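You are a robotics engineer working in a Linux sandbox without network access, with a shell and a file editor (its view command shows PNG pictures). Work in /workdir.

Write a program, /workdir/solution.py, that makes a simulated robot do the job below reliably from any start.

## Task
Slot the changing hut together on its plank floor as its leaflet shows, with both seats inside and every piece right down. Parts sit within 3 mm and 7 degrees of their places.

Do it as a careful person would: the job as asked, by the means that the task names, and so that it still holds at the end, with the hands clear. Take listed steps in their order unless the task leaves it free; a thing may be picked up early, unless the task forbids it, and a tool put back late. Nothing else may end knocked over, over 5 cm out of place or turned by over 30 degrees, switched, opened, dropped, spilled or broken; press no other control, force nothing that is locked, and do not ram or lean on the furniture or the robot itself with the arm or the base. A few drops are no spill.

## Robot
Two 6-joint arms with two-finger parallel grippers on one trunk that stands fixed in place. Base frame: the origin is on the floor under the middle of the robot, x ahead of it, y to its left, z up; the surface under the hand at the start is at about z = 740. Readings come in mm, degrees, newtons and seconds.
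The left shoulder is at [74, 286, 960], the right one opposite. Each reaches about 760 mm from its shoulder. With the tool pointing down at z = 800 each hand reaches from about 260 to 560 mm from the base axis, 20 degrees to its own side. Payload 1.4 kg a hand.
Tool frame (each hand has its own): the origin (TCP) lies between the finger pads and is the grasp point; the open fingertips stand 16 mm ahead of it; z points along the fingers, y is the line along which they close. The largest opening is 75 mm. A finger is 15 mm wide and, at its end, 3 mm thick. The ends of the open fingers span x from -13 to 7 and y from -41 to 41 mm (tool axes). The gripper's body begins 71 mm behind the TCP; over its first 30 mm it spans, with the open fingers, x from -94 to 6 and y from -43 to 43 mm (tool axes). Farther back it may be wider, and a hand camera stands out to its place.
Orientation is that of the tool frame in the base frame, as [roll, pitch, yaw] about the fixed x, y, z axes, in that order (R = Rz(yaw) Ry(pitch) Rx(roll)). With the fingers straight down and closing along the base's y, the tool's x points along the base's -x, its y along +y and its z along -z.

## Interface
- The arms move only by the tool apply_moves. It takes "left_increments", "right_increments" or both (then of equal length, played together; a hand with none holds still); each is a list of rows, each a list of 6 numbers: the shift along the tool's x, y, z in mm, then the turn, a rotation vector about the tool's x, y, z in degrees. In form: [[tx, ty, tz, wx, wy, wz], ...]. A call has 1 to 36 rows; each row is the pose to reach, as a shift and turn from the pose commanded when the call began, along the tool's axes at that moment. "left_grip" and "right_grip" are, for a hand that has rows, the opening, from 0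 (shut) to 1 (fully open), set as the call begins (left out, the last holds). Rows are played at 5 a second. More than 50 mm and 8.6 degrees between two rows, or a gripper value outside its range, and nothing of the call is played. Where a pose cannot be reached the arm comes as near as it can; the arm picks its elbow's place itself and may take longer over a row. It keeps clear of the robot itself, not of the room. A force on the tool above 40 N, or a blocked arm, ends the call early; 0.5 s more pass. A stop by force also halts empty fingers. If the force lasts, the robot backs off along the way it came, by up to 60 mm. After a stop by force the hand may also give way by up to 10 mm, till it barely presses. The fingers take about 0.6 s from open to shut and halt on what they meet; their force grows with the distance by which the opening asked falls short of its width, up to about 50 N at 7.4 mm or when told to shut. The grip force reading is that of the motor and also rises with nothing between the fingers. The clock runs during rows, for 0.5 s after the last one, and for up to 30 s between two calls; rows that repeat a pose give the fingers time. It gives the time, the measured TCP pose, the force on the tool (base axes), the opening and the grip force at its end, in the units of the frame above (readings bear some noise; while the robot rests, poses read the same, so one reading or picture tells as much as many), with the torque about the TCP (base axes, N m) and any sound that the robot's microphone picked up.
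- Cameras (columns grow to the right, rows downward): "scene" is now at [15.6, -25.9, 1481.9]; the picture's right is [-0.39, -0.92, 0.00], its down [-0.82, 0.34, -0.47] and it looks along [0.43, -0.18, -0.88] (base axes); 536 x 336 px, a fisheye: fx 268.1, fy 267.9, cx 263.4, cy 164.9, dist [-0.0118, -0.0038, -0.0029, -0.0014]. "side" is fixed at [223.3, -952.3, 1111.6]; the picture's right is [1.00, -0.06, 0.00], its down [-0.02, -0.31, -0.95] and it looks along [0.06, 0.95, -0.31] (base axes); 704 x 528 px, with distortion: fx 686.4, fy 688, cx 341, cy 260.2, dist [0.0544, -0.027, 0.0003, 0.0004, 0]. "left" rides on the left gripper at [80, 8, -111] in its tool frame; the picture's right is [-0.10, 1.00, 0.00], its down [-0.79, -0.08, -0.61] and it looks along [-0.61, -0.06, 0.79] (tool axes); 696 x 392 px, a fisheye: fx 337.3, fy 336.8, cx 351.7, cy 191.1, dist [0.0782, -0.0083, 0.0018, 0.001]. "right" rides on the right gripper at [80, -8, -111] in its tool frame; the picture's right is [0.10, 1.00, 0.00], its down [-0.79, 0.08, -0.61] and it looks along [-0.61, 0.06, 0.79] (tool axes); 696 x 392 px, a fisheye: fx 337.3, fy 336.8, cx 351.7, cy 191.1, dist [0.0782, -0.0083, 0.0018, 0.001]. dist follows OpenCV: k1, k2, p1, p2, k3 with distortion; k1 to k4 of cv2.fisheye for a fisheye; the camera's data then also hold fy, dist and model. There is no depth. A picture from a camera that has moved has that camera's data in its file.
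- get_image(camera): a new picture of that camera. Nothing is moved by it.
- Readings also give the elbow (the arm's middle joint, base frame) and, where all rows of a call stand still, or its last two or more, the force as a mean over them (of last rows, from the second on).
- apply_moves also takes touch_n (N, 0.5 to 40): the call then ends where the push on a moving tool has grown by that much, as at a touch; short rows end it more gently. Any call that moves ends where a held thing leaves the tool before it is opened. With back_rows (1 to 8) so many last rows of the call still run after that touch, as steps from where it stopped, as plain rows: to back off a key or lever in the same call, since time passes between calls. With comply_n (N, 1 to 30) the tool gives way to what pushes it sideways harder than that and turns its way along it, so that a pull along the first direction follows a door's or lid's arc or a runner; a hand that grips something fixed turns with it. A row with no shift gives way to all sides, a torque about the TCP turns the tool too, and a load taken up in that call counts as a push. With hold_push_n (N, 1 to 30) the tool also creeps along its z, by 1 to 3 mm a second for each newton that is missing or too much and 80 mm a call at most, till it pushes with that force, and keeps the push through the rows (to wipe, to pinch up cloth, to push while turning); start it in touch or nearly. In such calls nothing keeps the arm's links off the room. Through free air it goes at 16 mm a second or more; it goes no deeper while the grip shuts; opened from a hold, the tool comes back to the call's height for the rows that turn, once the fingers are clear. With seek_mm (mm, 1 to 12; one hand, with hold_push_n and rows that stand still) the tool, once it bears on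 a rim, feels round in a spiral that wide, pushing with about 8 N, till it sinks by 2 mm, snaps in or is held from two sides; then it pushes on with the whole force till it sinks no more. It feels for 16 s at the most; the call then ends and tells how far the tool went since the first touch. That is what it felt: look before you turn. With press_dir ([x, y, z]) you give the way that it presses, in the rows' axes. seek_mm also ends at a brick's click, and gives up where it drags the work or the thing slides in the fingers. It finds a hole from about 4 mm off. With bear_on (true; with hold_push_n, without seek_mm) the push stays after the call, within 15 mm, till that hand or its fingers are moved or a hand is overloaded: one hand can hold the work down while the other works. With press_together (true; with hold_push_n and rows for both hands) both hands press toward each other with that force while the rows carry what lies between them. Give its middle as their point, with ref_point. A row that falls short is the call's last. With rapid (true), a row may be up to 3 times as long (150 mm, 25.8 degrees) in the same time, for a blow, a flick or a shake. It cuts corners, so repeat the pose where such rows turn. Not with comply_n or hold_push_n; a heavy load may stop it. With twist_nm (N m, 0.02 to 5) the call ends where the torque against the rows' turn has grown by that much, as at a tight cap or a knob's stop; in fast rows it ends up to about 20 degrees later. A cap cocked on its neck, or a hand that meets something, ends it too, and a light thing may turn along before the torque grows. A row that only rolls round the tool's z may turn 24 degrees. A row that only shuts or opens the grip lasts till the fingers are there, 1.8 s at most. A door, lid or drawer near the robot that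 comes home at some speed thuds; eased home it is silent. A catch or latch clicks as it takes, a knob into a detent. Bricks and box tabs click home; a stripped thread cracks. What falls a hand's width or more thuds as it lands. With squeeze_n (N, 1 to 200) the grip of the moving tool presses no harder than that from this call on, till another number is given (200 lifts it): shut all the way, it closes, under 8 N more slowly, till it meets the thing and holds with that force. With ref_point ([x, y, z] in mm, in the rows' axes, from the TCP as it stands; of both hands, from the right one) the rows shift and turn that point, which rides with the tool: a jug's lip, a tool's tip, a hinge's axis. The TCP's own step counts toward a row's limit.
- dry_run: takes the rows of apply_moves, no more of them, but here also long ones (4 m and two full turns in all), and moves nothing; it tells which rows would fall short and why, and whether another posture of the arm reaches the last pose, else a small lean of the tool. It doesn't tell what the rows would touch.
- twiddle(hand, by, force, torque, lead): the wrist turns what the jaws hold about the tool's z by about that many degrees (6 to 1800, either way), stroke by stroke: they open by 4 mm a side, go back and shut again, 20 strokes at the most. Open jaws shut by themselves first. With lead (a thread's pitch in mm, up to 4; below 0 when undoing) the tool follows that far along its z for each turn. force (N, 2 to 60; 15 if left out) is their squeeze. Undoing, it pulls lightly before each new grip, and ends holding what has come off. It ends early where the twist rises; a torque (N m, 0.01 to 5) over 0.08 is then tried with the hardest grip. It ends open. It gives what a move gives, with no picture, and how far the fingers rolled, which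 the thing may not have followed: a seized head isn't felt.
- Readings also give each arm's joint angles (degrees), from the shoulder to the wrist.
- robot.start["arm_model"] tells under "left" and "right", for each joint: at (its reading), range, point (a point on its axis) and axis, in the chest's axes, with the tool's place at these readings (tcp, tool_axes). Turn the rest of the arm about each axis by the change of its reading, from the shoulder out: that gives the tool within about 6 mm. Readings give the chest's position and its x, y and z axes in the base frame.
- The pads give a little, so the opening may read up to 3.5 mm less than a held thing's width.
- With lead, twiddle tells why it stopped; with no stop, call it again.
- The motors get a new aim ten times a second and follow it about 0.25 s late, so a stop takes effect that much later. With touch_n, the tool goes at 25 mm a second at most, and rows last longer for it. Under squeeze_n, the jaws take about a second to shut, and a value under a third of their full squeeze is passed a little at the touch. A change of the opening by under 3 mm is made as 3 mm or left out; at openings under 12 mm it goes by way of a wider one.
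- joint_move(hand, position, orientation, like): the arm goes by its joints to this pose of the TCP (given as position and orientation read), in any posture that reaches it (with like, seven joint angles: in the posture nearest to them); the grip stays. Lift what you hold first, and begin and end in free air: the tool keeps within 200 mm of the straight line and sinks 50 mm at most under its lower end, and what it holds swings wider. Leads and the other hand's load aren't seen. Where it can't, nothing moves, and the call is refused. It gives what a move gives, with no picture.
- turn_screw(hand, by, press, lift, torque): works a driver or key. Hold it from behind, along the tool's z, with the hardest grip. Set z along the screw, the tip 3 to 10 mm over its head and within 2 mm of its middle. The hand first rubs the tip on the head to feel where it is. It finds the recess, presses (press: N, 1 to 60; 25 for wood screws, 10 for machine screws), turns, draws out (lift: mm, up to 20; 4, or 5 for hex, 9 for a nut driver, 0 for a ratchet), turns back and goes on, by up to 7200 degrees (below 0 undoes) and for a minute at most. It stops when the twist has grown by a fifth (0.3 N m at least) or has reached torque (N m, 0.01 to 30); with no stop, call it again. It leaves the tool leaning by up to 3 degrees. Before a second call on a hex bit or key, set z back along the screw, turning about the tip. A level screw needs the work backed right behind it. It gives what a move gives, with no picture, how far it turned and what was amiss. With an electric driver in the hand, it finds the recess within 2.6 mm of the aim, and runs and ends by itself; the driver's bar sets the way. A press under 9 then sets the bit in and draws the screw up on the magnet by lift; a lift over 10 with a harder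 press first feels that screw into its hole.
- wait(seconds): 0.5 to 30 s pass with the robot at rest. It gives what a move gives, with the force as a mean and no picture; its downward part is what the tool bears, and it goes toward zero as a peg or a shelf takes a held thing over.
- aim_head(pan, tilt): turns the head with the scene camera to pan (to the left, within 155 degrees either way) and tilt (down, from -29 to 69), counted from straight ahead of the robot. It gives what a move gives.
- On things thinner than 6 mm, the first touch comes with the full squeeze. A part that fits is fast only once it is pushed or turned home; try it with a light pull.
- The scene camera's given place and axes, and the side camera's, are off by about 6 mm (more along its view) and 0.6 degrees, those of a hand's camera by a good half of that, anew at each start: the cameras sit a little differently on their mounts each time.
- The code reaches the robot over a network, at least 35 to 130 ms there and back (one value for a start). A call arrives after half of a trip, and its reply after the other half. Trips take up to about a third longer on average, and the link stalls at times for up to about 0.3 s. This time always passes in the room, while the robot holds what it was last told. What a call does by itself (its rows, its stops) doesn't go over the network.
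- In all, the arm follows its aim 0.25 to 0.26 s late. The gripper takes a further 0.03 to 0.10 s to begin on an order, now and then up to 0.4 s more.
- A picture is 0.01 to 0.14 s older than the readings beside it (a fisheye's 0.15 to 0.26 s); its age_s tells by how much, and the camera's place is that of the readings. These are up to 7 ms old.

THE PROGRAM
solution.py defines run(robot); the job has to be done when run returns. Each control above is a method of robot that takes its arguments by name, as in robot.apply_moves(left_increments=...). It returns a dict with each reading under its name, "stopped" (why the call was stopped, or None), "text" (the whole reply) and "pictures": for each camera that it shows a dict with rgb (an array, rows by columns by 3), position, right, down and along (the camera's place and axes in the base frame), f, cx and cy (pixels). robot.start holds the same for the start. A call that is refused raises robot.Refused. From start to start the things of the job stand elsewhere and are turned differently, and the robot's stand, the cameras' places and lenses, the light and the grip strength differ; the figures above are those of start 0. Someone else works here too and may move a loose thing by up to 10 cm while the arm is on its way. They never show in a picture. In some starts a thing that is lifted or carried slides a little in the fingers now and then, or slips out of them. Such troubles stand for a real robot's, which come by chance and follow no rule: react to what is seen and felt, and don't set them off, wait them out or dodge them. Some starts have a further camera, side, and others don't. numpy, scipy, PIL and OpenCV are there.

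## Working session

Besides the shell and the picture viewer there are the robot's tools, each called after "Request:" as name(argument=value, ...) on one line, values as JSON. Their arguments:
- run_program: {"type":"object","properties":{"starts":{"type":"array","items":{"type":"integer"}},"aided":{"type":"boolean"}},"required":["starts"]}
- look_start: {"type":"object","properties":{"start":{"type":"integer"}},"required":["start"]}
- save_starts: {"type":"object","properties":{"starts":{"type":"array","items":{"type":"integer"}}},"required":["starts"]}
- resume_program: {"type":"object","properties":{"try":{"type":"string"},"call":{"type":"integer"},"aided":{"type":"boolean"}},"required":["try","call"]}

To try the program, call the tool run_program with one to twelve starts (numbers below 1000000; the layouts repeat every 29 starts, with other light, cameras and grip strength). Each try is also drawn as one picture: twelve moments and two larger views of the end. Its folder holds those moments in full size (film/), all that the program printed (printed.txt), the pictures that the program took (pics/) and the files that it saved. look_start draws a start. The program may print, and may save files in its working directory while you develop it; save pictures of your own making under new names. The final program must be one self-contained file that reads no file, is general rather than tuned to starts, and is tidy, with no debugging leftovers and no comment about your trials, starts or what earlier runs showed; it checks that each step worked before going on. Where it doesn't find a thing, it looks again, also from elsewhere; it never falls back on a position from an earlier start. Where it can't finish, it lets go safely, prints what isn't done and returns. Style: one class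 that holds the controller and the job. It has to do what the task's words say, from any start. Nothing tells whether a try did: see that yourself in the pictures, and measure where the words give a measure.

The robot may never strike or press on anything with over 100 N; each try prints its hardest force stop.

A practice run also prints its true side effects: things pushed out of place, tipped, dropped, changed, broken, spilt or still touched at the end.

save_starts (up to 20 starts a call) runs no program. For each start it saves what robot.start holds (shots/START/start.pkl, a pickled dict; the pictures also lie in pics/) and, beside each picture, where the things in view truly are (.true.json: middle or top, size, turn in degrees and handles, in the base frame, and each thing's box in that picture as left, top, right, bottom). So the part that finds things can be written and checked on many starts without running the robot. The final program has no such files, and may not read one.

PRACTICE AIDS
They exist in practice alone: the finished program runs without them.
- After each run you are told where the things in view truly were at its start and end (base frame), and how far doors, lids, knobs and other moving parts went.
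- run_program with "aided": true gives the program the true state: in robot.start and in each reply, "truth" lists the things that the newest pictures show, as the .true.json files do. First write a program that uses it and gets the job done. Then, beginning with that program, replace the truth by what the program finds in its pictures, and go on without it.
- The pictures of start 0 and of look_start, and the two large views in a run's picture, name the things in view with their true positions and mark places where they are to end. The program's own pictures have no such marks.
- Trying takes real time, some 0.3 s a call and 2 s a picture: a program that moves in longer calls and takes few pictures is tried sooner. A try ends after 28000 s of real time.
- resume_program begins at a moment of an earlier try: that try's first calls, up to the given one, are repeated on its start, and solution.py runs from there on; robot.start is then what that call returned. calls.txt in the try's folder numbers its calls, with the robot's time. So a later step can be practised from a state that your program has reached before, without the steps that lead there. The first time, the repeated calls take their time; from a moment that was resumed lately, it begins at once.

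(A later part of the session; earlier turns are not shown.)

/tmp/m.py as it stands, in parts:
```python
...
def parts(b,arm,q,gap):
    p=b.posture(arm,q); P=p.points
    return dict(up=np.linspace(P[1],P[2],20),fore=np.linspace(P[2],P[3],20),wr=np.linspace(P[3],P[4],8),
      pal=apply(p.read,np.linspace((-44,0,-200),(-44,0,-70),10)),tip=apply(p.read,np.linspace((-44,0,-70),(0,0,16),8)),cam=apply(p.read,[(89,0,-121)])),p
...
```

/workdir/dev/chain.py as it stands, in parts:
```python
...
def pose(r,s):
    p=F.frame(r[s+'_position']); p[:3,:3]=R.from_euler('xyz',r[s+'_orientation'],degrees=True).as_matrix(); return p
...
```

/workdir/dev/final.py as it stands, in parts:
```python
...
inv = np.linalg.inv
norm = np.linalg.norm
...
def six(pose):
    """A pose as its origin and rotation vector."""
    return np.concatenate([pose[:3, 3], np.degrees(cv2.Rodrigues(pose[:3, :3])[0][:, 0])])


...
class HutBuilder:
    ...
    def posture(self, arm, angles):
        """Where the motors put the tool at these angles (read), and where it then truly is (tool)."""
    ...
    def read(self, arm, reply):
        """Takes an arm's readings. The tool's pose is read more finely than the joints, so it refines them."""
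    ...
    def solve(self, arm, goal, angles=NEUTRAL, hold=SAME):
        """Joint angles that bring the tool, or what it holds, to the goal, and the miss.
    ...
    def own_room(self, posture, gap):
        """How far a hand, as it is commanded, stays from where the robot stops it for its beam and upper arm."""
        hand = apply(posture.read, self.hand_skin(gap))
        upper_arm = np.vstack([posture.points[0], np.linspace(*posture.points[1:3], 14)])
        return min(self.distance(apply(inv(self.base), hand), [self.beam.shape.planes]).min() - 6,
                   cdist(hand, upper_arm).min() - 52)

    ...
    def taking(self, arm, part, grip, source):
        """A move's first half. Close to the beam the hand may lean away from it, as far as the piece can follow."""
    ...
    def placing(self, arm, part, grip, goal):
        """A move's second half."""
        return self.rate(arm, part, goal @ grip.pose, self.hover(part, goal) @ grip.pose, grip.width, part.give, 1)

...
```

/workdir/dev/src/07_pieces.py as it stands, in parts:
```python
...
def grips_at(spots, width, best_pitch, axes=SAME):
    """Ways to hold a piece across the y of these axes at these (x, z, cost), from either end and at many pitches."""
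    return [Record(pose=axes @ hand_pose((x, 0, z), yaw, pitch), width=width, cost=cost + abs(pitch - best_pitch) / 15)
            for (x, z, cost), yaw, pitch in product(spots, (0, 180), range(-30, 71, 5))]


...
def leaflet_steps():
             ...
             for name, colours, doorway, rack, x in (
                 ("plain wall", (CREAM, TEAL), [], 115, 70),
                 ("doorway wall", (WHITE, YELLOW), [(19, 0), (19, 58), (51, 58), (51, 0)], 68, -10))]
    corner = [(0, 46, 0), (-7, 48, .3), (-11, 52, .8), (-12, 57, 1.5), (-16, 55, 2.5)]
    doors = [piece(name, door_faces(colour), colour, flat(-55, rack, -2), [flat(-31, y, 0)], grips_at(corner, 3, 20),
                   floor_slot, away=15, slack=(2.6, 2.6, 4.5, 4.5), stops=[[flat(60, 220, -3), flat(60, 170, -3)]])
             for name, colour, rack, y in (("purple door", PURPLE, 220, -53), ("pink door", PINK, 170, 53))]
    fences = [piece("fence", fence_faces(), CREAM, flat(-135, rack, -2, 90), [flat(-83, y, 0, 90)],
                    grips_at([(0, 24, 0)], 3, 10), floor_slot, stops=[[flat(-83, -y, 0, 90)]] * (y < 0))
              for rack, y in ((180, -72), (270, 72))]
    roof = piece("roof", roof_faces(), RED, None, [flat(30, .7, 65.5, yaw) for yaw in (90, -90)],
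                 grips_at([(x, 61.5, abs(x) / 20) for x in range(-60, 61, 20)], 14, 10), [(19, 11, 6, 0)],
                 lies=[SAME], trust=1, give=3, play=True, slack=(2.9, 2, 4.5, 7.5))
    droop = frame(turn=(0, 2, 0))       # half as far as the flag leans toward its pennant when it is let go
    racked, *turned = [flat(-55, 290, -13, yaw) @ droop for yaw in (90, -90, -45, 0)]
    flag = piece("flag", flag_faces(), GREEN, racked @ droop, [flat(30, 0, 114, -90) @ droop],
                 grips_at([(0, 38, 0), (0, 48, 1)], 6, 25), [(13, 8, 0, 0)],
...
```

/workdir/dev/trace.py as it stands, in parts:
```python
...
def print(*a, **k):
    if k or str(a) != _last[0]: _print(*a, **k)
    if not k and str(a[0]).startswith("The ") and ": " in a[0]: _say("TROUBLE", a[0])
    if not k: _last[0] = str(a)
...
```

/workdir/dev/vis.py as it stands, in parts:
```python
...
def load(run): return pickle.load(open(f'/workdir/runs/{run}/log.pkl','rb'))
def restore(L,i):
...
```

```bash
cd /workdir; cat dev/mock.py | head -150; cat dev/mockall.sh; grep -n -i -E 'fence' /tmp/mock/8/trace.txt | cut -c1-220 | head -70
```

```text
# mock.py N [Fx Fy]: runs the program against a simple stand-in for the simulator
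import sys,os,json,glob,pickle
os.environ['OMP_NUM_THREADS']='1';os.environ['OPENBLAS_NUM_THREADS']='1'
n=int(sys.argv[1])
W={};exec(open('/workdir/dev/final.py').read(),W)
exec(open('/workdir/dev/final.py').read()+open('/workdir/dev/trace.py').read())
cv2.setNumThreads(1)
def layout(n):
    T={}
    for f in glob.glob(f'/workdir/shots/{n}/pics/*.true.json'):
        for t in list(json.load(open(f)).values())[0] if 'things' not in json.load(open(f)) else json.load(open(f))['things']: T[(t['name'],tuple(t['centre']))]=t
    d=list(T.values()); F=None
    for t in d:
        if t['name']=='plank floor': F=np.array(t['centre'][:2])
    for t in d:
        if F is None and t['name']=='hut work board': F=np.array(t['centre'][:2])+(20,0)
        if F is None and t['name']=='doorway wall': F=np.array(t['centre'][:2])+(-68,245)
    loose=[]
    for t in d:
        if t['name'] in('cabin seat','cabin roof'):
            c=np.array(t['centre'])-(*F,762); h=14 if 'seat' in t['name'] else 30.5
            loose.append((t['name'][6:],flat(*c,t['yaw'])@frame(turn=(t['tilt'],0,0))@frame((0,0,-h))))
    return F,loose
class Mock:
    mock=True
    class Refused(Exception): pass
    def __init__(s,n):
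        s.start=pickle.load(open(f'/workdir/shots/{n}/start.pkl','rb')); s.rng=np.random.default_rng(n)
        F,loose=layout(n)
        if len(sys.argv)>3: F=np.array([float(x) for x in sys.argv[2:4]])
        s.w=w=W['HutBuilder'](s); s.k=k=W['HutBuilder'](s); s.t=0
        w.base=w.beam.pose=flat(-F[0],-F[1],-762) if F[0]<500 else inv(flat(485,F[1]-1,762,-3.4)); k.base=np.eye(4)
        for a in k.arms: a.low=a.low-(3,3,20,2,3,3); a.high=a.high+(3,3,3,2,3,3); a.cmd=k.posture(a,a.angles).read
        for a in w.arms:
            a.errors[:6]=s.rng.normal(0,1.2,6); a.errors[6:12]=(0,.1,.1,.3,.3,0); a.mount=a.mount@frame(s.rng.normal(0,2.5,3),s.rng.normal(0,.2,3)); w.update(a)
        for p in w.parts:
            if p.pose is None:
                i=[i for i,l in enumerate(loose) if l[0]==p.name]
                p.pose=loose.pop(i[0])[1] if i else flat(-38,-245,-16,90) if p.name=='roof' else flat(-150,-120,-16,30)
                if p.name=='seat': p.pose=raised(p.pose,w.ground(*p.pose[:2,3])-apply(p.pose,p.skin)[:,2].min())
        s.homes=[(p.name.split()[-1],q) for p in w.steps for q in p.goals[:1]+([p.pose] if not p.loose else [])]
        s.head=(0,69); s.worst={}
    def reply(s,stopped=None,text=''):
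        r=dict(stopped=stopped,text=text,time=s.t,pictures={})
        for a,b in zip(s.k.arms,s.w.arms):
            T=s.k.posture(a,b.angles).read; q=np.zeros(7); q[JOINTS]=b.angles
            r.update({a.name+'_position':T[:3,3].round(1),a.name+'_orientation':Rotation.from_matrix(T[:3,:3]).as_euler('xyz',degrees=True).round(1),a.name+'_joint angles':q.round(1),a.name+'_finger_gap':b.gap,a.name+'_wrist_force':[0,0,0]})
        return r
    def aim_head(s,pan,tilt): s.head=(pan,tilt); return s.reply()
    def wait(s,seconds): return s.reply()
    def joint_move(s,hand,position,orientation,like):
        a=s.k.arms[hand=='right']; a.cmd=frame(position); a.cmd[:3,:3]=Rotation.from_euler('xyz',orientation,degrees=True).as_matrix(); return s.reply()
    def apply_moves(s,**kw):
        w=s.w; text=''
        for a,b in zip(s.k.arms,w.arms):
            rows=kw.get(a.name+'_increments')
            if rows is None: continue
            assert 1<=len(rows)<=36
            g=kw.get(a.name+'_grip')
            if g is not None:
                assert 0<=g<=1
                b.gap=75*g
                if b.part and g>0:
                    p=b.part; b.part=None
                    near=[q for nm,q in s.homes if nm==p.name.split()[-1] and norm((q[:3,3]-p.pose[:3,3])*(1,1,.4))<4]
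                    if near: p.pose=min((near[0]@flat(0,0,0,t) for t in(0,180)),key=lambda q:norm(difference(q,p.pose)))
                    else:
                        yaw=np.degrees(np.arctan2(p.pose[1,0],p.pose[0,0])); lie=max(p.lies or [SAME],key=lambda l:l[2,:3]@p.pose[2,:3])
                        print('  mock: free release',p.name,six(p.pose)); p.pose=flat(*p.pose[:2,3],w.ground(*p.pose[:2,3]),yaw)@lie
                if g==0 and b.part: b.gap=b.was
                elif g==0:
                    for p in w.steps:
                        P=apply(inv(b.tool)@p.pose,p.skin); m=(P[:,2]<16)&(P[:,2]>-30)&(P[:,0]<6)&(P[:,0]>P[:,2]-22)&(np.abs(P[:,1])<b.was/2+1)
                        if m.sum()>2:
                            h=inv(b.tool)@p.pose; j=np.abs(h[1,:3]).argmax(); y=h[:3,j]*np.sign(h[1,j])
                            h=frame(turn=np.degrees(np.cross(y,(0,1,0))))@h; P=apply(h,p.skin); y0=(P[:,1].max()+P[:,1].min())/2 if p.name!='roof' else h[1,3]
                            b.hold=frame((0,-y0,0))@h; b.part=p; b.gap=(np.ptp(P[:,1]) if p.name!='roof' else 14)-.7
                b.was=b.gap
            c0=a.cmd; prev=np.eye(4)
            o=w.other(b); solids=[x for i,x in enumerate(w.obstacles(b.part)) if i not in(4,5)]+[x.shape.planes@inv(x.pose) for x in w.hand(o.tool,o.gap)]
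            for i,r in enumerate(rows):
                D=frame(r[:3],r[3:]); d=difference(prev,D); prev=D
                if norm(d[:3])>50 or norm(d[3:])>8.6: raise s.Refused(str(d))
                a.cmd=c0@D; a.angles,miss=s.k.solve(a,a.cmd,a.angles)
                if norm(miss)>2: text='hand out of reach'; print('  mock: out of reach',a.angles,miss)
                if i%2==0 and len(rows)>3 and not (b.part and norm(b.part.pose[:2,3]-_T.move.goal[:2,3])<25):
                    po=w.posture(b,a.angles); pts=apply(po.tool,np.vstack([x+(0,sd*b.gap/2,0) for sd,x in w.finger_skin.items()]+[w.palm_skin]))
                    if b.part and rows and norm(d[:3])>12: pts=np.vstack([pts,apply(po.tool@b.hold,b.part.skin)])
                    ds=w.distance(pts,solids)
                    if ds.min()<-1.4: _say('  mock: HIT',a.name,round(ds.min(),1),pts[ds.argmin()],b.part and b.part.name)
            b.angles=a.angles+s.rng.normal(0,.04,6); w.update(b)
            if b.part:
                p=b.part; near=[q for nm,q in s.homes if nm==p.name.split()[-1] and norm((q[:3,3]-p.pose[:3,3])*(1,1,.2))<3]
                dz=near[0][2,3]-p.pose[2,3] if near else w.ground(*p.pose[:2,3])-apply(p.pose,p.skin)[:,2].min() if p.lies else 0
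                if dz>0: b.angles=w.solve(b,raised(b.tool,dz),b.angles)[0]; w.update(b)
            s.t+=.2*len(rows)+.6
        return s.reply(None,text)
    def get_image(s,camera):
        w=s.w; P=dict(s.start['pictures'][camera])
        if camera=='scene':
            given=frame((15,0,1471),(0,0,s.head[0]))@frame(turn=(0,s.head[1],0))@np.array([[0,0,1,0],[-1,0,0,0],[0,-1,0,0],[0,0,0,1.]])
            pose=w.base@given@frame((3,-4,5),(.4,-.4,.3))
        else:
            b=w.arms[camera=='right']; pose=b.tool@b.mount; given=inv(w.base)@pose
        P.update(position=given[:3,3],right=given[:3,0],down=given[:3,1],along=given[:3,2])
        things=[w.board,w.beam]+w.parts+[x for a in w.arms for x in w.hand(a.tool,a.gap)]
        im=w.render(w.lens_of(camera,P),pose,[(x.shape,x.pose) for x in things])[0]
        P['rgb']=np.clip(cv2.GaussianBlur(im.astype('f4'),(0,0),.8)*.85+s.rng.normal(0,2,im.shape),0,255).astype('u1'); s.t+=.1
        return dict(pictures={camera:P},text='')
if __name__=='__main__':
    d='/tmp/mock/'+'_'.join(sys.argv[1:]); os.makedirs(d,exist_ok=True); os.chdir(d)
    m=Mock(n); run(m)
    print(sys.argv[1:],'sim',round(m.t),'real',round(_time.time()-_T.t0),'pics',len(_T.pics),[p.name for p in m.w.steps if min(norm(q.goals[0][:3,3]-p.pose[:3,3]) for q in m.w.steps if q.name==p.name)>1])
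#!/bin/sh
# mockall.sh N...: mock runs, two at a time
cd /workdir
echo "$@" | tr ' ' '\n' | xargs -P2 -I{} sh -c 'timeout 900 python3 dev/mock.py {} > /tmp/mock_{}.out 2>&1'
for n in "$@"; do echo "$n: $(grep -v 'free release' /tmp/mock_$n.out | tail -4 | tr '\n' ' ' | cut -c1-330) hits $(grep -c HIT /tmp/mock/$n/trace.txt)"; done
289:[  723| 316] PLAN c363 fence right final=True cost 1.7 w3 from [-135.0  180.0   22.0] y90 p35 r0 to [-83.0 -71.9  24.0] y90 p35 r-0 (1.3s)
309:[  778| 328] DONE fence 54 floor [-0.0  0.2  0.0  0.0  0.0  0.0]
310:[  778| 331] PLAN c389 fence right final=True cost 1.7 w3 from [-135.0  270.0   22.0] y90 p35 r0 to [-83.0  72.2  24.0] y90 p35 r-0 (2.4s)
323:[  812| 339] TROUBLE The fence: it lies askew in the hand.
327:[  826| 346] TROUBLE The fence: it lies askew in the hand.
339:[  854| 357] PLAN c427 fence right final=True cost 4.7 w3 from [-135.0  270.0   22.0] y90 p35 r0 to [-83.0  72.1  24.0] y90 p35 r0 (2.4s)
353:[  886| 365] TROUBLE The fence: it lies askew in the hand.
357:[  898| 372] TROUBLE The fence: it lies askew in the hand.
369:[  927| 381] FAILED fence
```

```bash
cd /workdir; time python dev/tab.py 'fence|door' 8 14 6 7 0 4 25; ls runs | tail -40 | tr '\n' ' '
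```

```text
8 [360  70]  DOO |r c4 y90p20 e104>y90p20 e91 14s  PUR |l c1 y0p15 e142>[0]y0p15 e114 |l c5 y0p20 e123>y0p20 e109  PIN |l c7 y0p20 e147>y0p20 e129 o7  FEN |l c4 y-90p10 e156>y-90p10 e105 o6  FEN |l c4 y-90p10 e157>y-90p10 e134 o6
14 [460  70]  DOO |r c5 y90p30 e70>y90p30 e69 14s  PUR |l c5 y0p40 e147>y0p40 e108  PIN |l c4 y0p35 e140>y0p35 e123  FEN |l c2 y-90p10 e134>y-90p10 e83  FEN |l c2 y-90p10 e134>y-90p10 e111
6 [360  20]  DOO |r c4 y90p10 e100>y90p10 e75  PUR |l c7 y0p20 e147>y0p20 e96 o7  PIN |l c6 y0p20 e142>y0p20 e120  FEN |l c4 y-90p10 e151>y-90p10 e92 o6  FEN |l c4 y-90p10 e158>y-90p10 e125 o6
7 [360 -30]  DOO |r c4 y90p10 e103>y90p10 e89  PUR |l c6 y0p20 e143>y0p20 e81  PIN |l c6 y0p20 e136>y0p20 e110  FEN |l c4 y-90p10 e145>y-90p10 e75 o6  FEN |l c4 y-90p10 e155>y-90p10 e115 o6
0 [ 360 -130]  DOO |r c4 y90p10 e103>y90p10 e109  PUR |r c6 y0p20 e83>y0p20 e138  PIN |l c6 y0p20 e118>y0p20 e83  FEN |r c4 y90p10 e101>y90p10 e141 o6  FEN |l c4 y-90p10 e143>y-90p10 e90 o6
4 [360 -80]  DOO |r c4 y90p10 e104>y90p10 e100  PUR |r c6 y0p20 e64>y0p20 e131  PIN |r c6 y0p20 e83>y0p20 e111  FEN |r c4 y90p10 e85>y90p10 e135 o6  FEN |l c4 y-90p10 e150>y-90p10 e104 o6
25 [410 -30]  DOO |r c4 y90p10 e87>y90p10 e75  PUR |l c5 y0p35 e147>y0p35 e85  PIN |l c5 y0p25 e131>y0p25 e105  FEN |l c3 y-90p15 e138>y-90p15 e72  FEN |l c2 y-90p10 e145>y-90p10 e106
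018_start67 018_start69 019_start0 019_start34 020_start42 020_start67 021_start34 021_start67 022_start42 022_start43 022_start45 022_start46 022_start48 022_start52 022_start67 022_start69 023_start46 024_start0 025_start0 026_start46 027_start50 027_start51 027_start53 027_start56 027_start57 027_start68 027_start71 027_start75 028_start52 028_start68 029_start61 029_start62 029_start64 029_start66 029_start68 029_start70 029_start72 029_start75 029_start78 029_start88 
real	2m34.550s
user	2m30.332s
sys	0m1.090s
```

```bash
cd /workdir; sed -n 285,372p /tmp/mock/8/trace.txt | cut -c1-240; grep -h 'PLAN.*fence' runs/02[2-9]_*/trace.txt | cut -c1-160 | sed 's/^\[[^]]*\]//' | awk '{print $4,$6,$7,$(NF-12),$(NF-11),$(NF-10),$(NF-9),$(NF-8)}' | sort | uniq -c | sort -rn | head -40
```

```text
[  714| 313]     opening 15.0
[  718| 313]     glide c360 e128 off [ 0.2 -0.1  0.2] F [0 0 0]
[  718| 315]   look#315 c362 r 1.00/213,1.00/356 [ 0.0  0.1 -0.0  0.0 -0.0 -0.0] l 1.00/375,1.00/959 [0.1 0.1 0.0 0.0 0.0 0.0] | 1.00/119 moved [ 0.4 -0.2  0.3 -0.1 -0.0 -0.2] togoal [-0.1 -0.1 -0.0 -0.1  0.1 -0.1]
[  723| 315] DONE pink door 94 floor [ 0.0  0.0  0.0  0.0  0.0 -0.0]
[  723| 316] PLAN c363 fence right final=True cost 1.7 w3 from [-135.0  180.0   22.0] y90 p35 r0 to [-83.0 -71.9  24.0] y90 p35 r-0 (1.3s)
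[  723| 316]     opening 37.0
[  725| 316]   route left -> [-84.4 383.2 297.0] y37 p29 r-3 top 297 (0.1s)
[  729| 317]   route right -> [-135.0  145.6   71.1] y90 p35 r-0 top 277 (0.2s)
[  737| 318]   look#320 c367 r 1.00/413,0.00/0 [ 0.0 -0.0 -0.1 -0.0 -0.0  0.0] | 1.00/61 moved [ 0.0 -0.0  0.0 -0.0  0.0 -0.0] togoal [251.9  52.0  -2.0  -0.0   0.0  -0.0]
[  739| 318]     glide c368 e73 off [0.8 0.1 0.5] F [0 0 0]
[  742| 318]     glide c369 e70 off [ 0.1 -0.5 -0.4] F [0 0 0]
[  743| 318]   shut c370 gap 2.3000013924743357
[  745| 318]   shut c371 gap 2.3000013924743357
[  748| 318]     glide c373 e68 off [-0.2  0.3  0.6] F [0 0 0] togoal [252.3  52.5  26.6   0.0  -0.1   0.0]
[  748| 318]   route right -> [-83.0 -71.7  51.5] y90 p35 r-0 top 124 (0.2s)
[  752| 323]   vantage [-219.3   76.7  189.8] y-5 p25 r0 (5.0s)
[  758| 325]   look#330 c378 l 1.00/144,1.00/135 [ 0.2  0.0 -0.1 -0.0  0.0  0.0] r 1.00/138,1.00/770 [ 0.0  0.0  0.1 -0.0 -0.0 -0.0] | 0.99/83 inhand [-1.1 -0.1 -0.3 -0.2 -0.1 -0.2] togoal [ 0.9 -0.7 28.2 -0.1 -0.1  0.2]
[  759| 325]     glide c379 e130 off [0.2 0.2 0.3] F [0 0 0] togoal [ 0.3 -0.2 25.3 -0.1 -0.1  0.1]
[  762| 325]     glide c380 e131 off [-0.4 -0.4 -0.3] F [0 0 0] togoal [-0.4  0.5  1.7  0.1  0.1 -0.1]
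[  768| 325]     shake c381 e131 off [-0.7 -0.5  5.0] F [0 0 0] togoal [-0.6  0.7  0.0  0.1  0.1  0.1]
[  768| 327]   look#334 c383 l 1.00/147,1.00/114 [-0.0  0.1  0.0  0.0  0.0  0.0] r 1.00/184,1.00/620 [-0.0 -0.1  0.0  0.0  0.0  0.0] | 0.98/59 inhand [-0.0  0.0 -0.1 -0.1 -0.1 -0.1] togoal [-0.6  0.7  0.1  0.1  0.1  0.1]
[  769| 327]     opening 29.0
[  773| 327]     glide c386 e133 off [0.2 0.0 0.1] F [0 0 0]
[  773| 328]   look#338 c388 l 1.00/163,1.00/127 [-0.0  0.1  0.0  0.0  0.0 -0.0] r 1.00/230,1.00/549 [-0.1  0.0 -0.0  0.0 -0.0 -0.0] | 1.00/106 moved [ 0.4 -1.2 -0.3  0.0 -0.2 -0.2] togoal [-0.0  0.0 -0.1  0.2 -0.1  0.1]
[  778| 328] DONE fence 54 floor [-0.0  0.2  0.0  0.0  0.0  0.0]
[  778| 331] PLAN c389 fence right final=True cost 1.7 w3 from [-135.0  270.0   22.0] y90 p35 r0 to [-83.0  72.2  24.0] y90 p35 r-0 (2.4s)
[  778| 331]     opening 35.0
[  779| 331]   route right -> [-135.0  235.5   71.1] y90 p38 r-1 top 107 (0.5s)
[  783| 332]   look#342 c392 r 0.92/169,0.00/0 [-0.2 -0.0  0.0 -0.1  0.0  0.0] | 1.00/61 moved [ 0.0 -0.0  0.0  0.1  0.0  0.0] togoal [197.8  52.0  -2.0   0.1   0.0   0.0]
[  786| 332]     glide c393 e37 off [ 0.7 -0.4 -0.3] F [0 0 0]
[  786| 332]   mock: HIT right -4.9 [-117.7  274.5   -9.1] None
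[  789| 332]     glide c394 e37 off [ 0.2 -0.3 -0.4] F [0 0 0]
[  790| 332]   shut c395 gap 2.3009463685073577
[  791| 332]   shut c396 gap 2.3009463685073577
[  794| 332]     glide c398 e37 off [-0.3 -0.1 -0.3] F [0 0 0] togoal [197.9  50.8  25.8  -2.4  -0.6  -1.7]
[  794| 332]   route right -> [-83.0  72.0  50.8] y90 p44 r-0 top 91 (0.1s)
[  798| 337]   vantage [169.0 114.7 153.2] y-105 p25 r2 (4.9s)
[  806| 339]   look#352 c403 l 1.00/377,1.00/418 [ 0.1 -0.1  0.0 -0.0  0.0 -0.0] r 1.00/234,1.00/317 [ 0.0  0.0 -0.1  0.0  0.0  0.0] | 1.00/97 inhand [-0.6 -0.1  0.3 -0.2  0.0 -0.2] togoal [ 0.6 -0.4 26.8  0.0  0.0  0.2]
[  812| 339] TROUBLE The fence: it lies askew in the hand.
[  814| 339]   shut c405 gap 2.3009463685073577
[  814| 344]   vantage [ 96.7 175.7 122.7] y-80 p25 r-0 (4.9s)
[  820| 346]   look#357 c409 l 1.00/406,1.00/370 [ 0.0 -0.1 -0.0 -0.0  0.0 -0.0] r 1.00/238,1.00/318 [ 0.1  0.1  0.1 -0.0  0.0 -0.0] | 1.00/91 inhand [ 0.0  0.0  0.0  0.0  0.1 -0.0] togoal [ 0.6 -0.4 27.0 -0.0  0.1  0.2]
[  826| 346] TROUBLE The fence: it lies askew in the hand.
[  827| 346]   shut c411 gap 2.3009463685073577
[  827| 346]   route right -> [-135.2  268.8   48.6] y90 p45 r-0 top 91 (0.1s)
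[  831| 351]   vantage [-276.9  363.3  220.7] y20 p10 r-0 (4.5s)
[  835| 352]   look#363 c416 l 1.00/51,1.00/72 [-0.5 -0.1 -0.2 -0.1  0.0  0.1] r 1.00/146,0.00/0 [ 0.1  0.0 -0.0  0.1 -0.0  0.0] | 1.00/76 inhand [-0.0  0.0 -0.0  0.0 -0.1 -0.0] togoal [-0.2  0.2 26.4 -0.2 -0.9 -0.2]
[  837| 352]     glide c417 e37 off [-0.1  0.2  0.3] F [0 0 0] togoal [ 0.2  0.2 25.3 -0.1 -1.0 -0.2]
[  840| 352]     glide c418 e37 off [ 0.2 -0.3 -0.8] F [0 0 0] togoal [-0.4 -0.2  1.2 -0.1 -0.4 -0.1]
[  846| 352]     shake c419 e36 off [-1.3  0.2  4.8] F [0 0 0] togoal [ 0.1  1.4 -0.1 -0.1 -0.4  0.1]
[  846| 353]   look#367 c421 l 1.00/56,1.00/51 [ 0.5  0.0  0.0  0.0 -0.0 -0.1] r 0.99/238,0.00/0 [-0.1 -0.1 -0.1 -0.0 -0.0 -0.0] | 1.00/55 inhand [ 0.2 -0.0 -0.1  0.0  0.3  0.0] togoal [-0.1  1.3 -0.1 -0.0 -0.1  0.1]
[  847| 354]     opening 35.0
[  851| 354]     glide c424 e63 off [0.4 0.1 0.1] F [0 0 0]
[  851| 355]   look#371 c426 l 1.00/60,1.00/57 [-0.2  0.0 -0.1 -0.0  0.0  0.0] r 0.94/183,0.00/0 [-0.0 -0.0 -0.0  0.0  0.0 -0.0] | 1.00/71 moved [ 0.1 -1.0  0.3  0.0  0.2  0.0] togoal [-0.1 -0.0  0.0  0.0  0.1  0.0]
[  854| 357] PLAN c427 fence right final=True cost 4.7 w3 from [-135.0  270.0   22.0] y90 p35 r0 to [-83.0  72.1  24.0] y90 p35 r0 (2.4s)
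[  854| 357]     opening 35.0
[  855| 357]   route right -> [-134.9  235.6   71.2] y90 p38 r-1 top 85 (0.0s)
[  857| 358]   look#375 c430 r 0.98/166,0.00/0 [-0.1 -0.1  0.1 -0.0 -0.0  0.0] | 1.00/58 moved [-0.0  0.0 -0.0  0.1 -0.0  0.0] togoal [197.8  51.9  -2.0   0.1   0.1   0.0]
[  860| 358]     glide c431 e37 off [ 0.1 -0.1  0.0] F [0 0 0]
[  860| 358]   mock: HIT right -1.5 [-119.9  274.5   -5.5] None
[  860| 358]   mock: HIT right -4.7 [-117.8  274.3   -9.3] None
[  863| 358]     glide c432 e37 off [0.3 0.2 0.2] F [0 0 0]
[  864| 358]   shut c433 gap 2.3009742009695824
[  865| 358]   shut c434 gap 2.3009742009695824
[  868| 358]     glide c436 e37 off [-1.0  0.1 -0.7] F [0 0 0] togoal [198.2  51.3  25.4  -2.4  -0.5  -1.6]
[  868| 358]   route right -> [-83.0  72.1  51.4] y90 p44 r-0 top 91 (0.1s)
[  872| 363]   vantage [ 96.6 216.3 145.7] y-102 p38 r-1 (4.6s)
[  879| 365]   look#385 c441 l 1.00/413,1.00/231 [-0.0 -0.2  0.1 -0.0 -0.0  0.0] r 1.00/232,1.00/315 [0.0 0.0 0.0 0.0 0.0 0.0] | 1.00/91 inhand [-0.4 -0.1  0.1 -0.2  0.0 -0.2] togoal [ 0.2  0.3 26.8  0.0  0.1  0.3]
[  886| 365] TROUBLE The fence: it lies askew in the hand.
[  887| 365]   shut c443 gap 2.3009742009695824
[  887| 370]   vantage [ 51.7 219.7 137.8] y-55 p10 r-0 (4.9s)
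[  893| 372]   look#390 c447 l 1.00/419,0.99/373 [ 0.0 -0.1 -0.0 -0.0  0.0  0.0] r 1.00/232,1.00/307 [-0.0 -0.0 -0.1 -0.0 -0.0 -0.0] | 1.00/87 inhand [-0.0 -0.0  0.1  0.1 -0.0  0.0] togoal [ 0.6 -0.8 27.6 -0.1 -0.1  0.2]
[  898| 372] TROUBLE The fence: it lies askew in the hand.
[  900| 372]   shut c449 gap 2.3009742009695824
[  900| 372]   route right -> [-135.3  269.1   49.3] y90 p45 r-0 top 91 (0.1s)
[  903| 376]   vantage [-188.6  470.4  120.7] y-5 p25 r-0 (4.6s)
[  908| 378]   look#396 c454 l 1.00/264,1.00/19 [ 0.0 -0.1  0.1 -0.0 -0.0  0.0] r 1.00/146,0.00/0 [ 0.1 -0.0 -0.1 -0.0 -0.0  0.0] | 1.00/75 inhand [ 0.1 -0.0 -0.2 -0.0 -0.1 -0.0] togoal [-0.1 -0.3 27.9 -0.2 -1.3 -0.2]
[  909| 378]     glide c455 e37 off [ 0.2 -0.3 -0.4] F [0 0 0] togoal [-0.4 -0.1 24.6 -0.3 -1.0 -0.3]
[  912| 378]     glide c456 e37 off [0.7 0.1 0.5] F [0 0 0] togoal [ 0.1 -0.6  2.5 -0.2 -0.7 -0.2]
[  918| 378]     shake c457 e36 off [ 0.6 -0.1  5.1] F [0 0 0] togoal [-0.1 -0.7  0.1 -0.2 -0.6 -0.2]
[  918| 379]   look#400 c459 l 1.00/265,1.00/8 [-0.0  0.1  0.0  0.0  0.0 -0.0] r 1.00/242,0.00/0 [ 0.0 -0.0  0.1 -0.0 -0.0 -0.0] | 1.00/68 inhand [ 0.1  0.0  0.1  0.0  0.4 -0.1] togoal [-0.2 -0.7 -0.2 -0.3 -0.2 -0.1]
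[  919| 379]     opening 39.0
[  923| 379]     glide c462 e63 off [0.6 0.1 1.2] F [0 0 0]
[  923| 381]   look#404 c464 l 1.00/289,1.00/45 [-0.0 -0.0 -0.1 -0.0 -0.0  0.0] r 0.93/183,0.00/0 [-0.1  0.1 -0.0  0.0  0.0 -0.0] | 0.98/66 moved [ 0.2 -0.1  0.4  0.4  0.2  0.1] togoal [ 0.0  0.0 -0.0  0.0  0.0  0.0]
[  927| 381] FAILED fence
[  927| 386] PLAN c465 roof right final=True cost 1.0 w14 from [ -38.1 -245.0   45.1] y90 p25 r0 to [ 30.0   0.8 127.0] y90 p25 r0 (5.1s)
[  927| 386]     opening 50.0
[  928| 386]   route right -> [ -38.0 -270.3   99.5] y90 p25 r0 top 163 (0.2s)
     22 left cost 0.0 270.0 22.0] y-90 p10 r0
      9 right cost 0.0 180.0 22.0] y90 p10 r0
      6 left cost 0.0 180.0 22.0] y-90 p10 r0
      4 right cost 1.3 180.0 22.0] y90 p30 r0
      3 right cost 1.0 180.0 22.0] y90 p25 r0
      2 right cost 1.0 270.0 22.0] y90 p25 r0
      1 right cost 0.7 180.0 22.0] y90 p20 r0
      1 left cost 0.7 180.0 22.0] y-90 p20 r0
      1 left cost 0.3 180.0 22.0] y-90 p15 r0
```

```bash
cd /workdir; cat dev/trace.py; cat dev/seats.py | head -30; diff -r dev/src_v8 dev/src | grep -c .
```

```text
# ---- development tracing
import time as _time, pickle as _pickle, copy as _copy, traceback as _tb
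np.set_printoptions(precision=1, suppress=True, linewidth=200, floatmode="fixed")
_T = Record(f=None, log=[], t=0, t0=_time.time(), truth=None, pics=[], depth=0)
def _say(*a):
    print(f"[{_T.t:5.0f}|{_time.time()-_T.t0:4.0f}]", *a, file=_T.f, flush=True)
class _Robot:
    def __init__(s, r): s.r = r; s.start = r.start; s.Refused = r.Refused; s.n = 0
    def __getattr__(s, name):
        def call(**k):
            r = getattr(s.r, name)(**k); s.n += 1
            _T.t = r.get("time", _T.t)
            if r.get("truth"): _T.truth = r["truth"]
            if name == "get_image":
                p = r["pictures"][k["camera"]]
                _T.pics.append(({a: b for a, b in p.items() if a != "rgb"}, cv2.imencode(".png", p["rgb"])[1] if not hasattr(s.r, "mock") else cv2.imencode(".jpg", p["rgb"])[1]))
            else:
                _T.last = r
                _T.log.append(dict(kind="call", n=s.n, name=name, args=k, r={a: b for a, b in r.items() if a not in ("pictures", "truth", "text")}))
                if r.get("stopped") or "out of reach" in r["text"] or "sound" in r["text"]:
                    _say("  !!", s.n, r.get("stopped"), [x for x in r["text"].split("\n") if "reach" in x or "sound" in x])
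            return r
        return call
_AK = ("angles", "aim", "gap", "errors", "doubt", "rest_error", "seen", "mount", "hold", "tool")
def _state(b):
    return dict(base=b.base, parts=[(p.pose, p.loose, p.seen, [g.copy() for g in p.goals]) for p in b.parts],
                arms=[dict({k: getattr(a, k) for k in _AK}, part=[i for i, p in enumerate(b.parts) if p is a.part]) for a in b.arms])
def _wrap(name, after=None, before=None):
    f = getattr(HutBuilder, name)
    def g(self, *a, **k):
        x = before(self, *a, **k) if before else None
        r = f(self, *a, **k)
        if after: after(self, r, x, *a, **k)
        return r
    setattr(HutBuilder, name, g)
def _ang(T):
    yaw, p, r = Rotation.from_matrix(T[:3, :3] @ np.diag([-1, 1, -1])).as_euler("ZYX", degrees=True)
    return f"{T[:3,3]} y{yaw:.0f} p{-p:.0f} r{r:.0f}"
def _b_look(b, arms, part=None, spread=None, improve=True):
    _T.log.append(dict(kind="look", n=b.robot.n, pic=len(_T.pics), state=_state(b), arms=[a.name for a in arms], spread=spread, improve=improve,
                       part=[i for i, p in enumerate(b.parts) if p is part]))
    _T.scores = []
    return [a.tool for a in arms], part and part.pose, [a.hold for a in arms], len(_T.log) - 1
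def _a_look(b, views, x, arms, part=None, spread=None, improve=True):
    s = f"  look#{x[3]} c{b.robot.n} " + " ".join(f"{a.name[0]}{'' if v.found else '?'} {sc} {six(inv(t) @ a.tool)}" for a, v, t, sc in zip(arms, views, x[0], _T.scores))
    if part:
        s += f" | {part.score:.2f}/{part.count}"
        held = [(a, h) for a, h in zip(arms, x[2]) if a.part is part]
        s += f" inhand {six(held[0][0].hold @ inv(held[0][1]))}" if held else f" moved {six(inv(x[1]) @ part.pose)}"
        if getattr(_T, "move", None): s += f" togoal {six(inv(_T.move.goal) @ part.pose)}"
    _say(s)
_wrap("look", _a_look, _b_look)
_wrap("find_hand", lambda b, r, x, *a: _T.scores.append(f"{b.board.score:.2f}/{b.board.count},{b.floor.score:.2f}/{b.floor.count}" + (f",R{b.parts[-2].score:.2f}/{b.parts[-2].count}" if b.parts[-2].weight >= 1 else "")))
def _a_plan(b, m, x, part):
    _T.move = m
    _say(f"PLAN c{b.robot.n} {part.name} {m.arm.name} final={any(m.goal is g for g in part.goals)} cost {m.grip.cost:.1f} w{m.grip.width} from {_ang(part.pose @ m.grip.pose)} to {_ang(m.goal @ m.grip.pose)} ({_time.time()-x:.1f}s)")
_wrap("plan", _a_plan, lambda *a: _time.time())
_wrap("way_to_watch", lambda b, r, x, m: _say("  vantage", r and _ang(b.posture(b.other(m.arm), r[-1]).tool), f"({_time.time()-x:.1f}s)"), lambda *a: _time.time())
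_wrap("route", lambda b, r, x, arm, q, *o: o or _say(f"  route {arm.name} ->", _ang(b.posture(arm, q).tool), r and f"top {max(b.posture(arm, a).tool[2,3] for a in r):.0f}", f"({_time.time()-x:.1f}s)"), lambda *a: _time.time())
def _a_move(tag):
    def f(b, r, x, arm, *a, **k):
        s = f"    {tag} c{b.robot.n} e{arm.angles[2]:.0f} off {difference(b.posture(arm, arm.aim).tool, arm.tool)[:3]} F {np.array(_T.last[arm.name + '_wrist_force'])}"
        if arm.part: s += f" togoal {six(inv(_T.move.goal) @ arm.part.pose)}"
        _say(s)
    return f
_wrap("shake", _a_move("shake"))
_wrap("glide", _a_move("glide"))
_wrap("fingers", lambda b, r, x, arm, gap, **k: gap == 0 and _say(f"  shut c{b.robot.n} gap {arm.gap}"))
_wrap("find_board", lambda b, r, x: _say("floor", six(inv(b.base))))
_wrap("find_camera", lambda b, r, x, arm: _say("mount", arm.name, arm.mounted, arm.mount[:3, 3]))
_wrap("spot", lambda b, r, x, part, arm, view: _say("  spot", part.name, part.seen and six(part.pose)))
_wrap("put", None, lambda b, m, *a: setattr(_T, "move", m))
_wrap("find", None, lambda b, part: _say("FIND", part.name))
_wrap("opening", lambda b, r, x, *a: _say("    opening", r))
def _dev_build(b):
    install = b.install
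    def go(part):
        t = _T.t
        if b.sits(part) or hasattr(part, 'hopeless'): return
        try: install(part); _say("DONE", part.name, round(_T.t - t), "floor", six(b.floor.pose))
        except Trouble as e:
            _say("FAILED", part.name); print("FAILED", part.name)
            part.hopeless = True
            if any(a.part for a in b.arms): raise
    b.install = go
    b.build()
_print, _last = print, [None]
def print(*a, **k):
    if k or str(a) != _last[0]: _print(*a, **k)
    if not k and str(a[0]).startswith("The ") and ": " in a[0]: _say("TROUBLE", a[0])
    if not k: _last[0] = str(a)
def run(robot):
    _T.f = open("trace.txt", "w")
    b = HutBuilder(_Robot(robot))
    try:
        (globals().get("dev_run") or _dev_build)(b)
    finally:
        import resource; _say("END rss", resource.getrusage(resource.RUSAGE_SELF).ru_maxrss // 1024)
        _pickle.dump(dict(log=_T.log, pics=_T.pics, start={k: v for k, v in robot.start.items()}, end=_state(b)), open("log.pkl", "wb"))
_wrap("grasp", None, lambda b, m: (setattr(_T, "move", m), hasattr(m, "goal") or (setattr(m, "goal", m.source), _say("PULL", _ang(m.source @ m.grip.pose)))))
_wrap("get_bearings", None, lambda b: _say("BEARINGS"))
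_wrap("centre", None, lambda b, *a: _say("  centre"))
# seats.py [N...]: plans the seats of layouts, with true places
import sys,os,time
args=sys.argv[1:]; sys.argv=['x','0']
exec(open('/workdir/dev/mock.py').read().split("if __name__")[0])
exec(open('/workdir/dev/final.py').read())
def world(n):
    w=Mock(n).w
    for a in w.arms: a.errors[:]=0; a.aim=a.angles=PARKED; a.gap=30; w.update(a)
    for p in w.parts: p.seen=True
    return w
def chain(w,p):
    s=''
    for k in range(4):
        t=time.time()
        try: m=w.plan(p)
        except (Trouble,W['Trouble']) as e: return s+f' NONE({time.time()-t:.0f}s)'
        final=any(m.goal is g for g in p.goals); a=m.arm
        a.gap=w.opening(a,p,m.grip,m.postures[0]); r1=w.route(a,m.postures[2]); gap=a.gap
        a.aim=a.angles=m.postures[1]; a.part=p; a.hold=inv(m.grip.pose); a.gap=m.grip.width
        r2=w.route(a,list(w.stations(a,m.goal@m.grip.pose,w.hover(p,m.goal)@m.grip.pose))[1][0]); a.part=None; a.aim=a.angles=PARKED
        f=lambda T:' '.join(_ang(T).split(']')[1].split()[:3])
        s+=f" | {a.name[0]} w{m.grip.width}/{gap:.0f} c{m.cost:.0f} {f(p.pose@m.approach)} -> {'' if final else (m.goal[:2,3].round().tolist(),round(np.degrees(np.arccos(m.goal[2,2]))))} {f(m.goal@m.grip.pose)}{'' if r1 else ' NOWAY1'}{'' if r2 else ' NOWAY2'} {time.time()-t:.0f}s"
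        if final: p.pose=m.goal; p.loose=False; return s
        lie=max(p.lies or [SAME],key=lambda l:l[2,:3]@m.goal[2,:3]); p.pose=flat(*m.goal[:2,3],w.ground(*m.goal[:2,3]),np.degrees(np.arctan2(m.goal[1,0],m.goal[0,0])))@lie if p.lies else m.goal
    return s+' LOOP'
if __name__=='__main__':
  for n in map(int,args or range(29)):
    w=world(n)
    for p in w.steps[:2]: print(n,(inv(w.base)@p.pose)[:2,3].round(),chain(w,p),flush=True)
177
```

```bash
cd /workdir; sed -n 1,60p dev/vis.py; ls /tmp/mock/8
```

```text
# vis.py RUN look#[l|r][:x0,y0,x1,y1] ... : pictures of looks, re-fitted, beside the drawing
import sys,os,pickle
os.environ['OMP_NUM_THREADS']='1'
exec(open('/workdir/dev/final.py').read())
np.set_printoptions(precision=1, suppress=True, linewidth=200, floatmode="fixed")
def load(run): return pickle.load(open(f'/workdir/runs/{run}/log.pkl','rb'))
def restore(L,i):
    e=L['log'][i]; pics=iter(L['pics'][e['pic']:])
    def get_image(camera):
        d,png=next(pics); return dict(pictures={camera:dict(d,rgb=cv2.imdecode(png,1))})
    b=HutBuilder(Record(start=L['start'],get_image=get_image)); s=e['state']
    b.base=b.beam.pose=s['base']
    old=len(s['parts'])<len(b.parts)
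    for p,(pose,loose,*m) in zip(b.parts[old:],s['parts']):
        p.pose,p.loose=pose,loose; p.seen=m[0] if m else pose is not None
        if m: p.goals=m[1]
    e=dict(e,part=[i+old for i in e['part']])
    for a,d in zip(b.arms,s['arms']):
        vars(a).update(d); a.part=b.parts[d['part'][0]+old] if d['part'] else None
    return b,e
def relook(L,i):
    b,e=restore(L,i)
    arms=[b.arms[n=='right'] for n in e['arms']]
    return b,b.look(arms,b.parts[e['part'][0]] if e['part'] else None,e['spread'],e['improve'])
if __name__=='__main__':
    L=load(sys.argv[1]); rows=[]; both='-d' in sys.argv
    for a in [x for x in sys.argv[2:] if x[0]!='-']:
        a,_,crop=a.partition(':'); cam=a[-1]; i=int(a[:-1])
        if both:
            b,views=relook(L,i); v=[v for v in views if v.camera[0]==cam][0]; ims=[v.rgb,v.drawing]
        else:
            e=L['log'][i]; ims=[cv2.imdecode(L['pics'][e['pic']+[n[0] for n in e['arms']].index(cam)][1],1)]
        for im in ims:
            if crop: x0,y0,x1,y1=map(int,crop.split(',')); im=cv2.resize(im[y0:y1,x0:x1],(696,392),interpolation=cv2.INTER_CUBIC)
            im=im.copy(); cv2.putText(im,a,(4,14),0,.5,(255,255,0)); rows.append(im)
    if len(rows)%2: rows.append(rows[0]*0)
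    cv2.imwrite('/tmp/v.png',np.vstack([np.hstack(rows[i:i+2]) for i in range(0,len(rows),2)])[...,::-1])
log.pkl
trace.txt
```

```bash
cd /workdir; cat > /tmp/f8.py <<'E'
import sys
src=open('/workdir/dev/vis.py').read().split("if __name__")[0]
exec(src)
L=pickle.load(open('/tmp/mock/8/log.pkl','rb'))
b,e=restore(L,338)
for a in b.arms: a.part=None; print(a.name,a.errors[:6])
p=b.parts[11]
for p.leeway in 0,2,5:
  for arm in b.arms:
    rows=[]
    for g in p.grips:
        t=b.taking(arm,p,g,p.pose)
        if t.cost<np.inf:
            pl=b.placing(arm,p,g,p.goals[0])
            own=[b.own_room(b.posture(arm,q),15) for q in t.postures]
            rows.append((g.cost+t.cost+pl.cost,g.cost,t.cost,pl.cost,np.round(own,1),six(t.approach@inv(g.pose))))
    rows.sort(key=lambda r:r[0]); print(p.leeway,arm.name,len(rows))
    for r in rows[:2]: print('   ',*[np.round(x,1) for x in r])
E
python /tmp/f8.py
```

```text
left [-2.0 -1.6 -1.5 -0.4 -2.8 -0.1]
right [ 1.0  1.8 -0.8  0.7 -0.1  1.9]
0 left 0
0 right 6
    20.3 1.7 16.8 1.8 [12.2 13.2 16.4] [0.0 0.0 0.0 0.0 0.0 0.0]
    29.7 1.3 26.6 1.8 [10.2 11.5 14.8] [0.0 0.0 0.0 0.0 0.0 0.0]
2 left 0
2 right 6
    18.8 1.7 15.8 1.3 [12.2 13.2 16.4] [0.0 0.0 0.0 0.0 0.0 0.0]
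    26.2 1.3 23.6 1.3 [10.2 11.5 14.8] [0.0 0.0 0.0 0.0 0.0 0.0]
5 left 2
    22.8 2.7 19.5 0.7 [-3.4 -2.5  4.5] [-0.5  1.4 -0.8  3.5  0.0 -2.0]
    24.5 2.3 21.4 0.7 [-4.0 -2.8  4.3] [-0.4  1.5 -0.9  3.6  0.0 -1.7]
5 right 7
    8.6 2.7 2.4 3.6 [15.8 16.6 15.7] [0.0 0.0 0.0 0.0 0.0 0.0]
    10.5 2.3 5.1 3.1 [16.2 16.8 16.4] [-0.0  0.0  0.0  0.0  0.0  0.0]
```

```bash
cd /workdir; cat > /tmp/f9.py <<'E'
import sys,glob
src=open('/workdir/dev/vis.py').read().split("if __name__")[0]
exec(src)
for d in sorted(glob.glob('/workdir/runs/0[12][0-9]_*')):
    run=d.split('/')[-1]
    if run<'016' or not os.path.exists(d+'/log.pkl'): continue
    L=load(run)
    idx=[i for i,e in enumerate(L['log']) if e['kind']=='look' and e['part'] and e['part'][0]+(len(e['state']['parts'])<14) in (8,9)]
    if not idx: continue
    try: b,e=restore(L,idx[-1])
    except Exception as x: print(run,x); continue
    if inv(b.base)[0,3]>380: continue
    for a in b.arms: a.part=None
    out=[]
    for p in b.parts[10:12]:
        a=b.arms[0]; g=[g for g in p.grips if g.cost==0 and (p.pose@g.pose)[1,0]>0][0]
        for g in [g for g in p.grips if g.cost==0]:
            q,m=b.solve(a,p.pose@g.pose)
            if norm(m)<1: out.append(round(b.own_room(b.posture(a,q),15),1))
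    print(run,inv(b.base)[:2,3].round(),b.arms[0].errors[:6],out,flush=True)
E
python /tmp/f9.py
```

```text
016_start33 [359.0 -79.0] [-0.2 -0.8 -0.7 -2.0 -0.4  2.2] [np.float32(9.5), np.float32(7.7)]
016_start37 [357.0  70.0] [ 0.1  0.4  0.7 -2.8  0.2  3.0] [np.float32(5.8), np.float32(6.3), np.float32(5.3), np.float32(5.3)]
016_start40 [357.0  71.0] [-0.2  0.2  0.5 -0.2  0.6  0.3] [np.float32(5.7), np.float32(5.1), np.float32(6.0), np.float32(5.5)]
016_start58 [ 359.0 -128.0] [-0.7  0.2  0.7  0.4 -0.8 -4.0] [np.float32(-0.1), np.float32(1.4)]
018_start34 [ 358.0 -129.0] [-0.0  0.2  0.4  0.1  1.4 -2.7] [np.float32(0.8), np.float32(0.8)]
018_start35 [359.0  20.0] [-0.3 -0.2  0.1  2.7  0.8  0.9] [np.float32(0.1), np.float32(1.6), np.float32(1.5)]
018_start52 [349.0  61.0] [ 2.0  4.3 -4.0 -7.7  2.5 -3.4] [np.float32(-10.9), np.float32(-6.4), np.float32(-11.4), np.float32(-10.8)]
018_start69 [357.0  70.0] [-0.1 -0.1  0.8  0.2  0.6  0.6] [np.float32(6.9), np.float32(3.0), np.float32(7.1), np.float32(3.2)]
022_start45 [359.0  22.0] [ 0.4 -0.2 -1.0 -3.1  1.2 -3.0] [np.float32(5.0), np.float32(4.8), np.float32(3.3)]
022_start46 [359.0 -79.0] [-1.4  0.4  0.7  4.9 -1.8  1.9] [np.float32(-9.1), np.float32(-6.5)]
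022_start52 [358.0  70.0] [ 0.6 -0.3  0.2 -4.2  1.6 -4.1] [np.float32(6.8), np.float32(5.8), np.float32(8.4), np.float32(6.2)]
022_start69 [357.0  70.0] [-0.1  0.6  0.0 -0.8  0.6  0.5] [np.float32(5.5), np.float32(5.5), np.float32(5.9), np.float32(5.6)]
027_start57 [358.0 -79.0] [-0.4  0.2  0.1  0.8 -0.2  2.6] [np.float32(2.4), np.float32(2.9)]
027_start75 [358.0 -79.0] [-1.3  0.2  0.3  5.3 -1.7  2.1] [np.float32(-8.8), np.float32(-5.9)]
029_start62 [359.0 -79.0] [ 0.1 -0.4 -0.1 -2.8 -0.4  2.2] [np.float32(10.6), np.float32(8.9)]
029_start64 [358.0  21.0] [-0.5  0.3  0.3  2.1  0.6  1.0] [np.float32(-0.2), np.float32(2.8), np.float32(1.5)]
029_start66 [358.0  71.0] [ 0.1  0.3  0.6 -2.9  0.2  2.1] [np.float32(6.2), np.float32(7.5), np.float32(6.4), np.float32(6.9)]
029_start75 [358.0 -79.0] [-1.3 -0.2  0.6  5.0 -1.6  1.9] [np.float32(-8.7), np.float32(-5.6)]
```

```bash
cd /workdir; python - <<'E'
import sys; sys.path.insert(0,'dev'); from sub import sub
sub('07_pieces.py',"grips_at([(0, 24, 0)], 3, 10), floor_slot, stops","grips_at([(0, 24, 0), (0, 31, 1.5)], 3, 10), floor_slot, stops")
E
dev/build.sh dev; python /tmp/f8.py
```

```text
left [-2.0 -1.6 -1.5 -0.4 -2.8 -0.1]
right [ 1.0  1.8 -0.8  0.7 -0.1  1.9]
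0 left 0
0 right 13
    16.4 3.5 10.5 2.4 [14.4 15.0 17.0] [-0.0  0.0  0.0  0.0  0.0  0.0]
    20.3 1.7 16.8 1.8 [12.2 13.2 16.4] [0.0 0.0 0.0 0.0 0.0 0.0]
2 left 0
2 right 13
    15.1 3.5 10.0 1.6 [14.4 15.0 17.0] [-0.0  0.0  0.0  0.0  0.0  0.0]
    18.8 1.7 15.8 1.3 [12.2 13.2 16.4] [0.0 0.0 0.0 0.0 0.0 0.0]
5 left 6
    22.8 2.7 19.5 0.7 [-3.4 -2.5  4.5] [-0.5  1.4 -0.8  3.5  0.0 -2.0]
    23.3 4.2 18.6 0.5 [-3.2 -2.1  4.8] [-0.5  1.9 -0.8  3.5  0.0 -2.0]
5 right 15
    8.6 2.7 2.4 3.6 [15.8 16.6 15.7] [0.0 0.0 0.0 0.0 0.0 0.0]
    9.4 4.5 1.3 3.6 [15.7 16.5 15.5] [-0.0  0.0  0.0  0.0  0.0  0.0]
```

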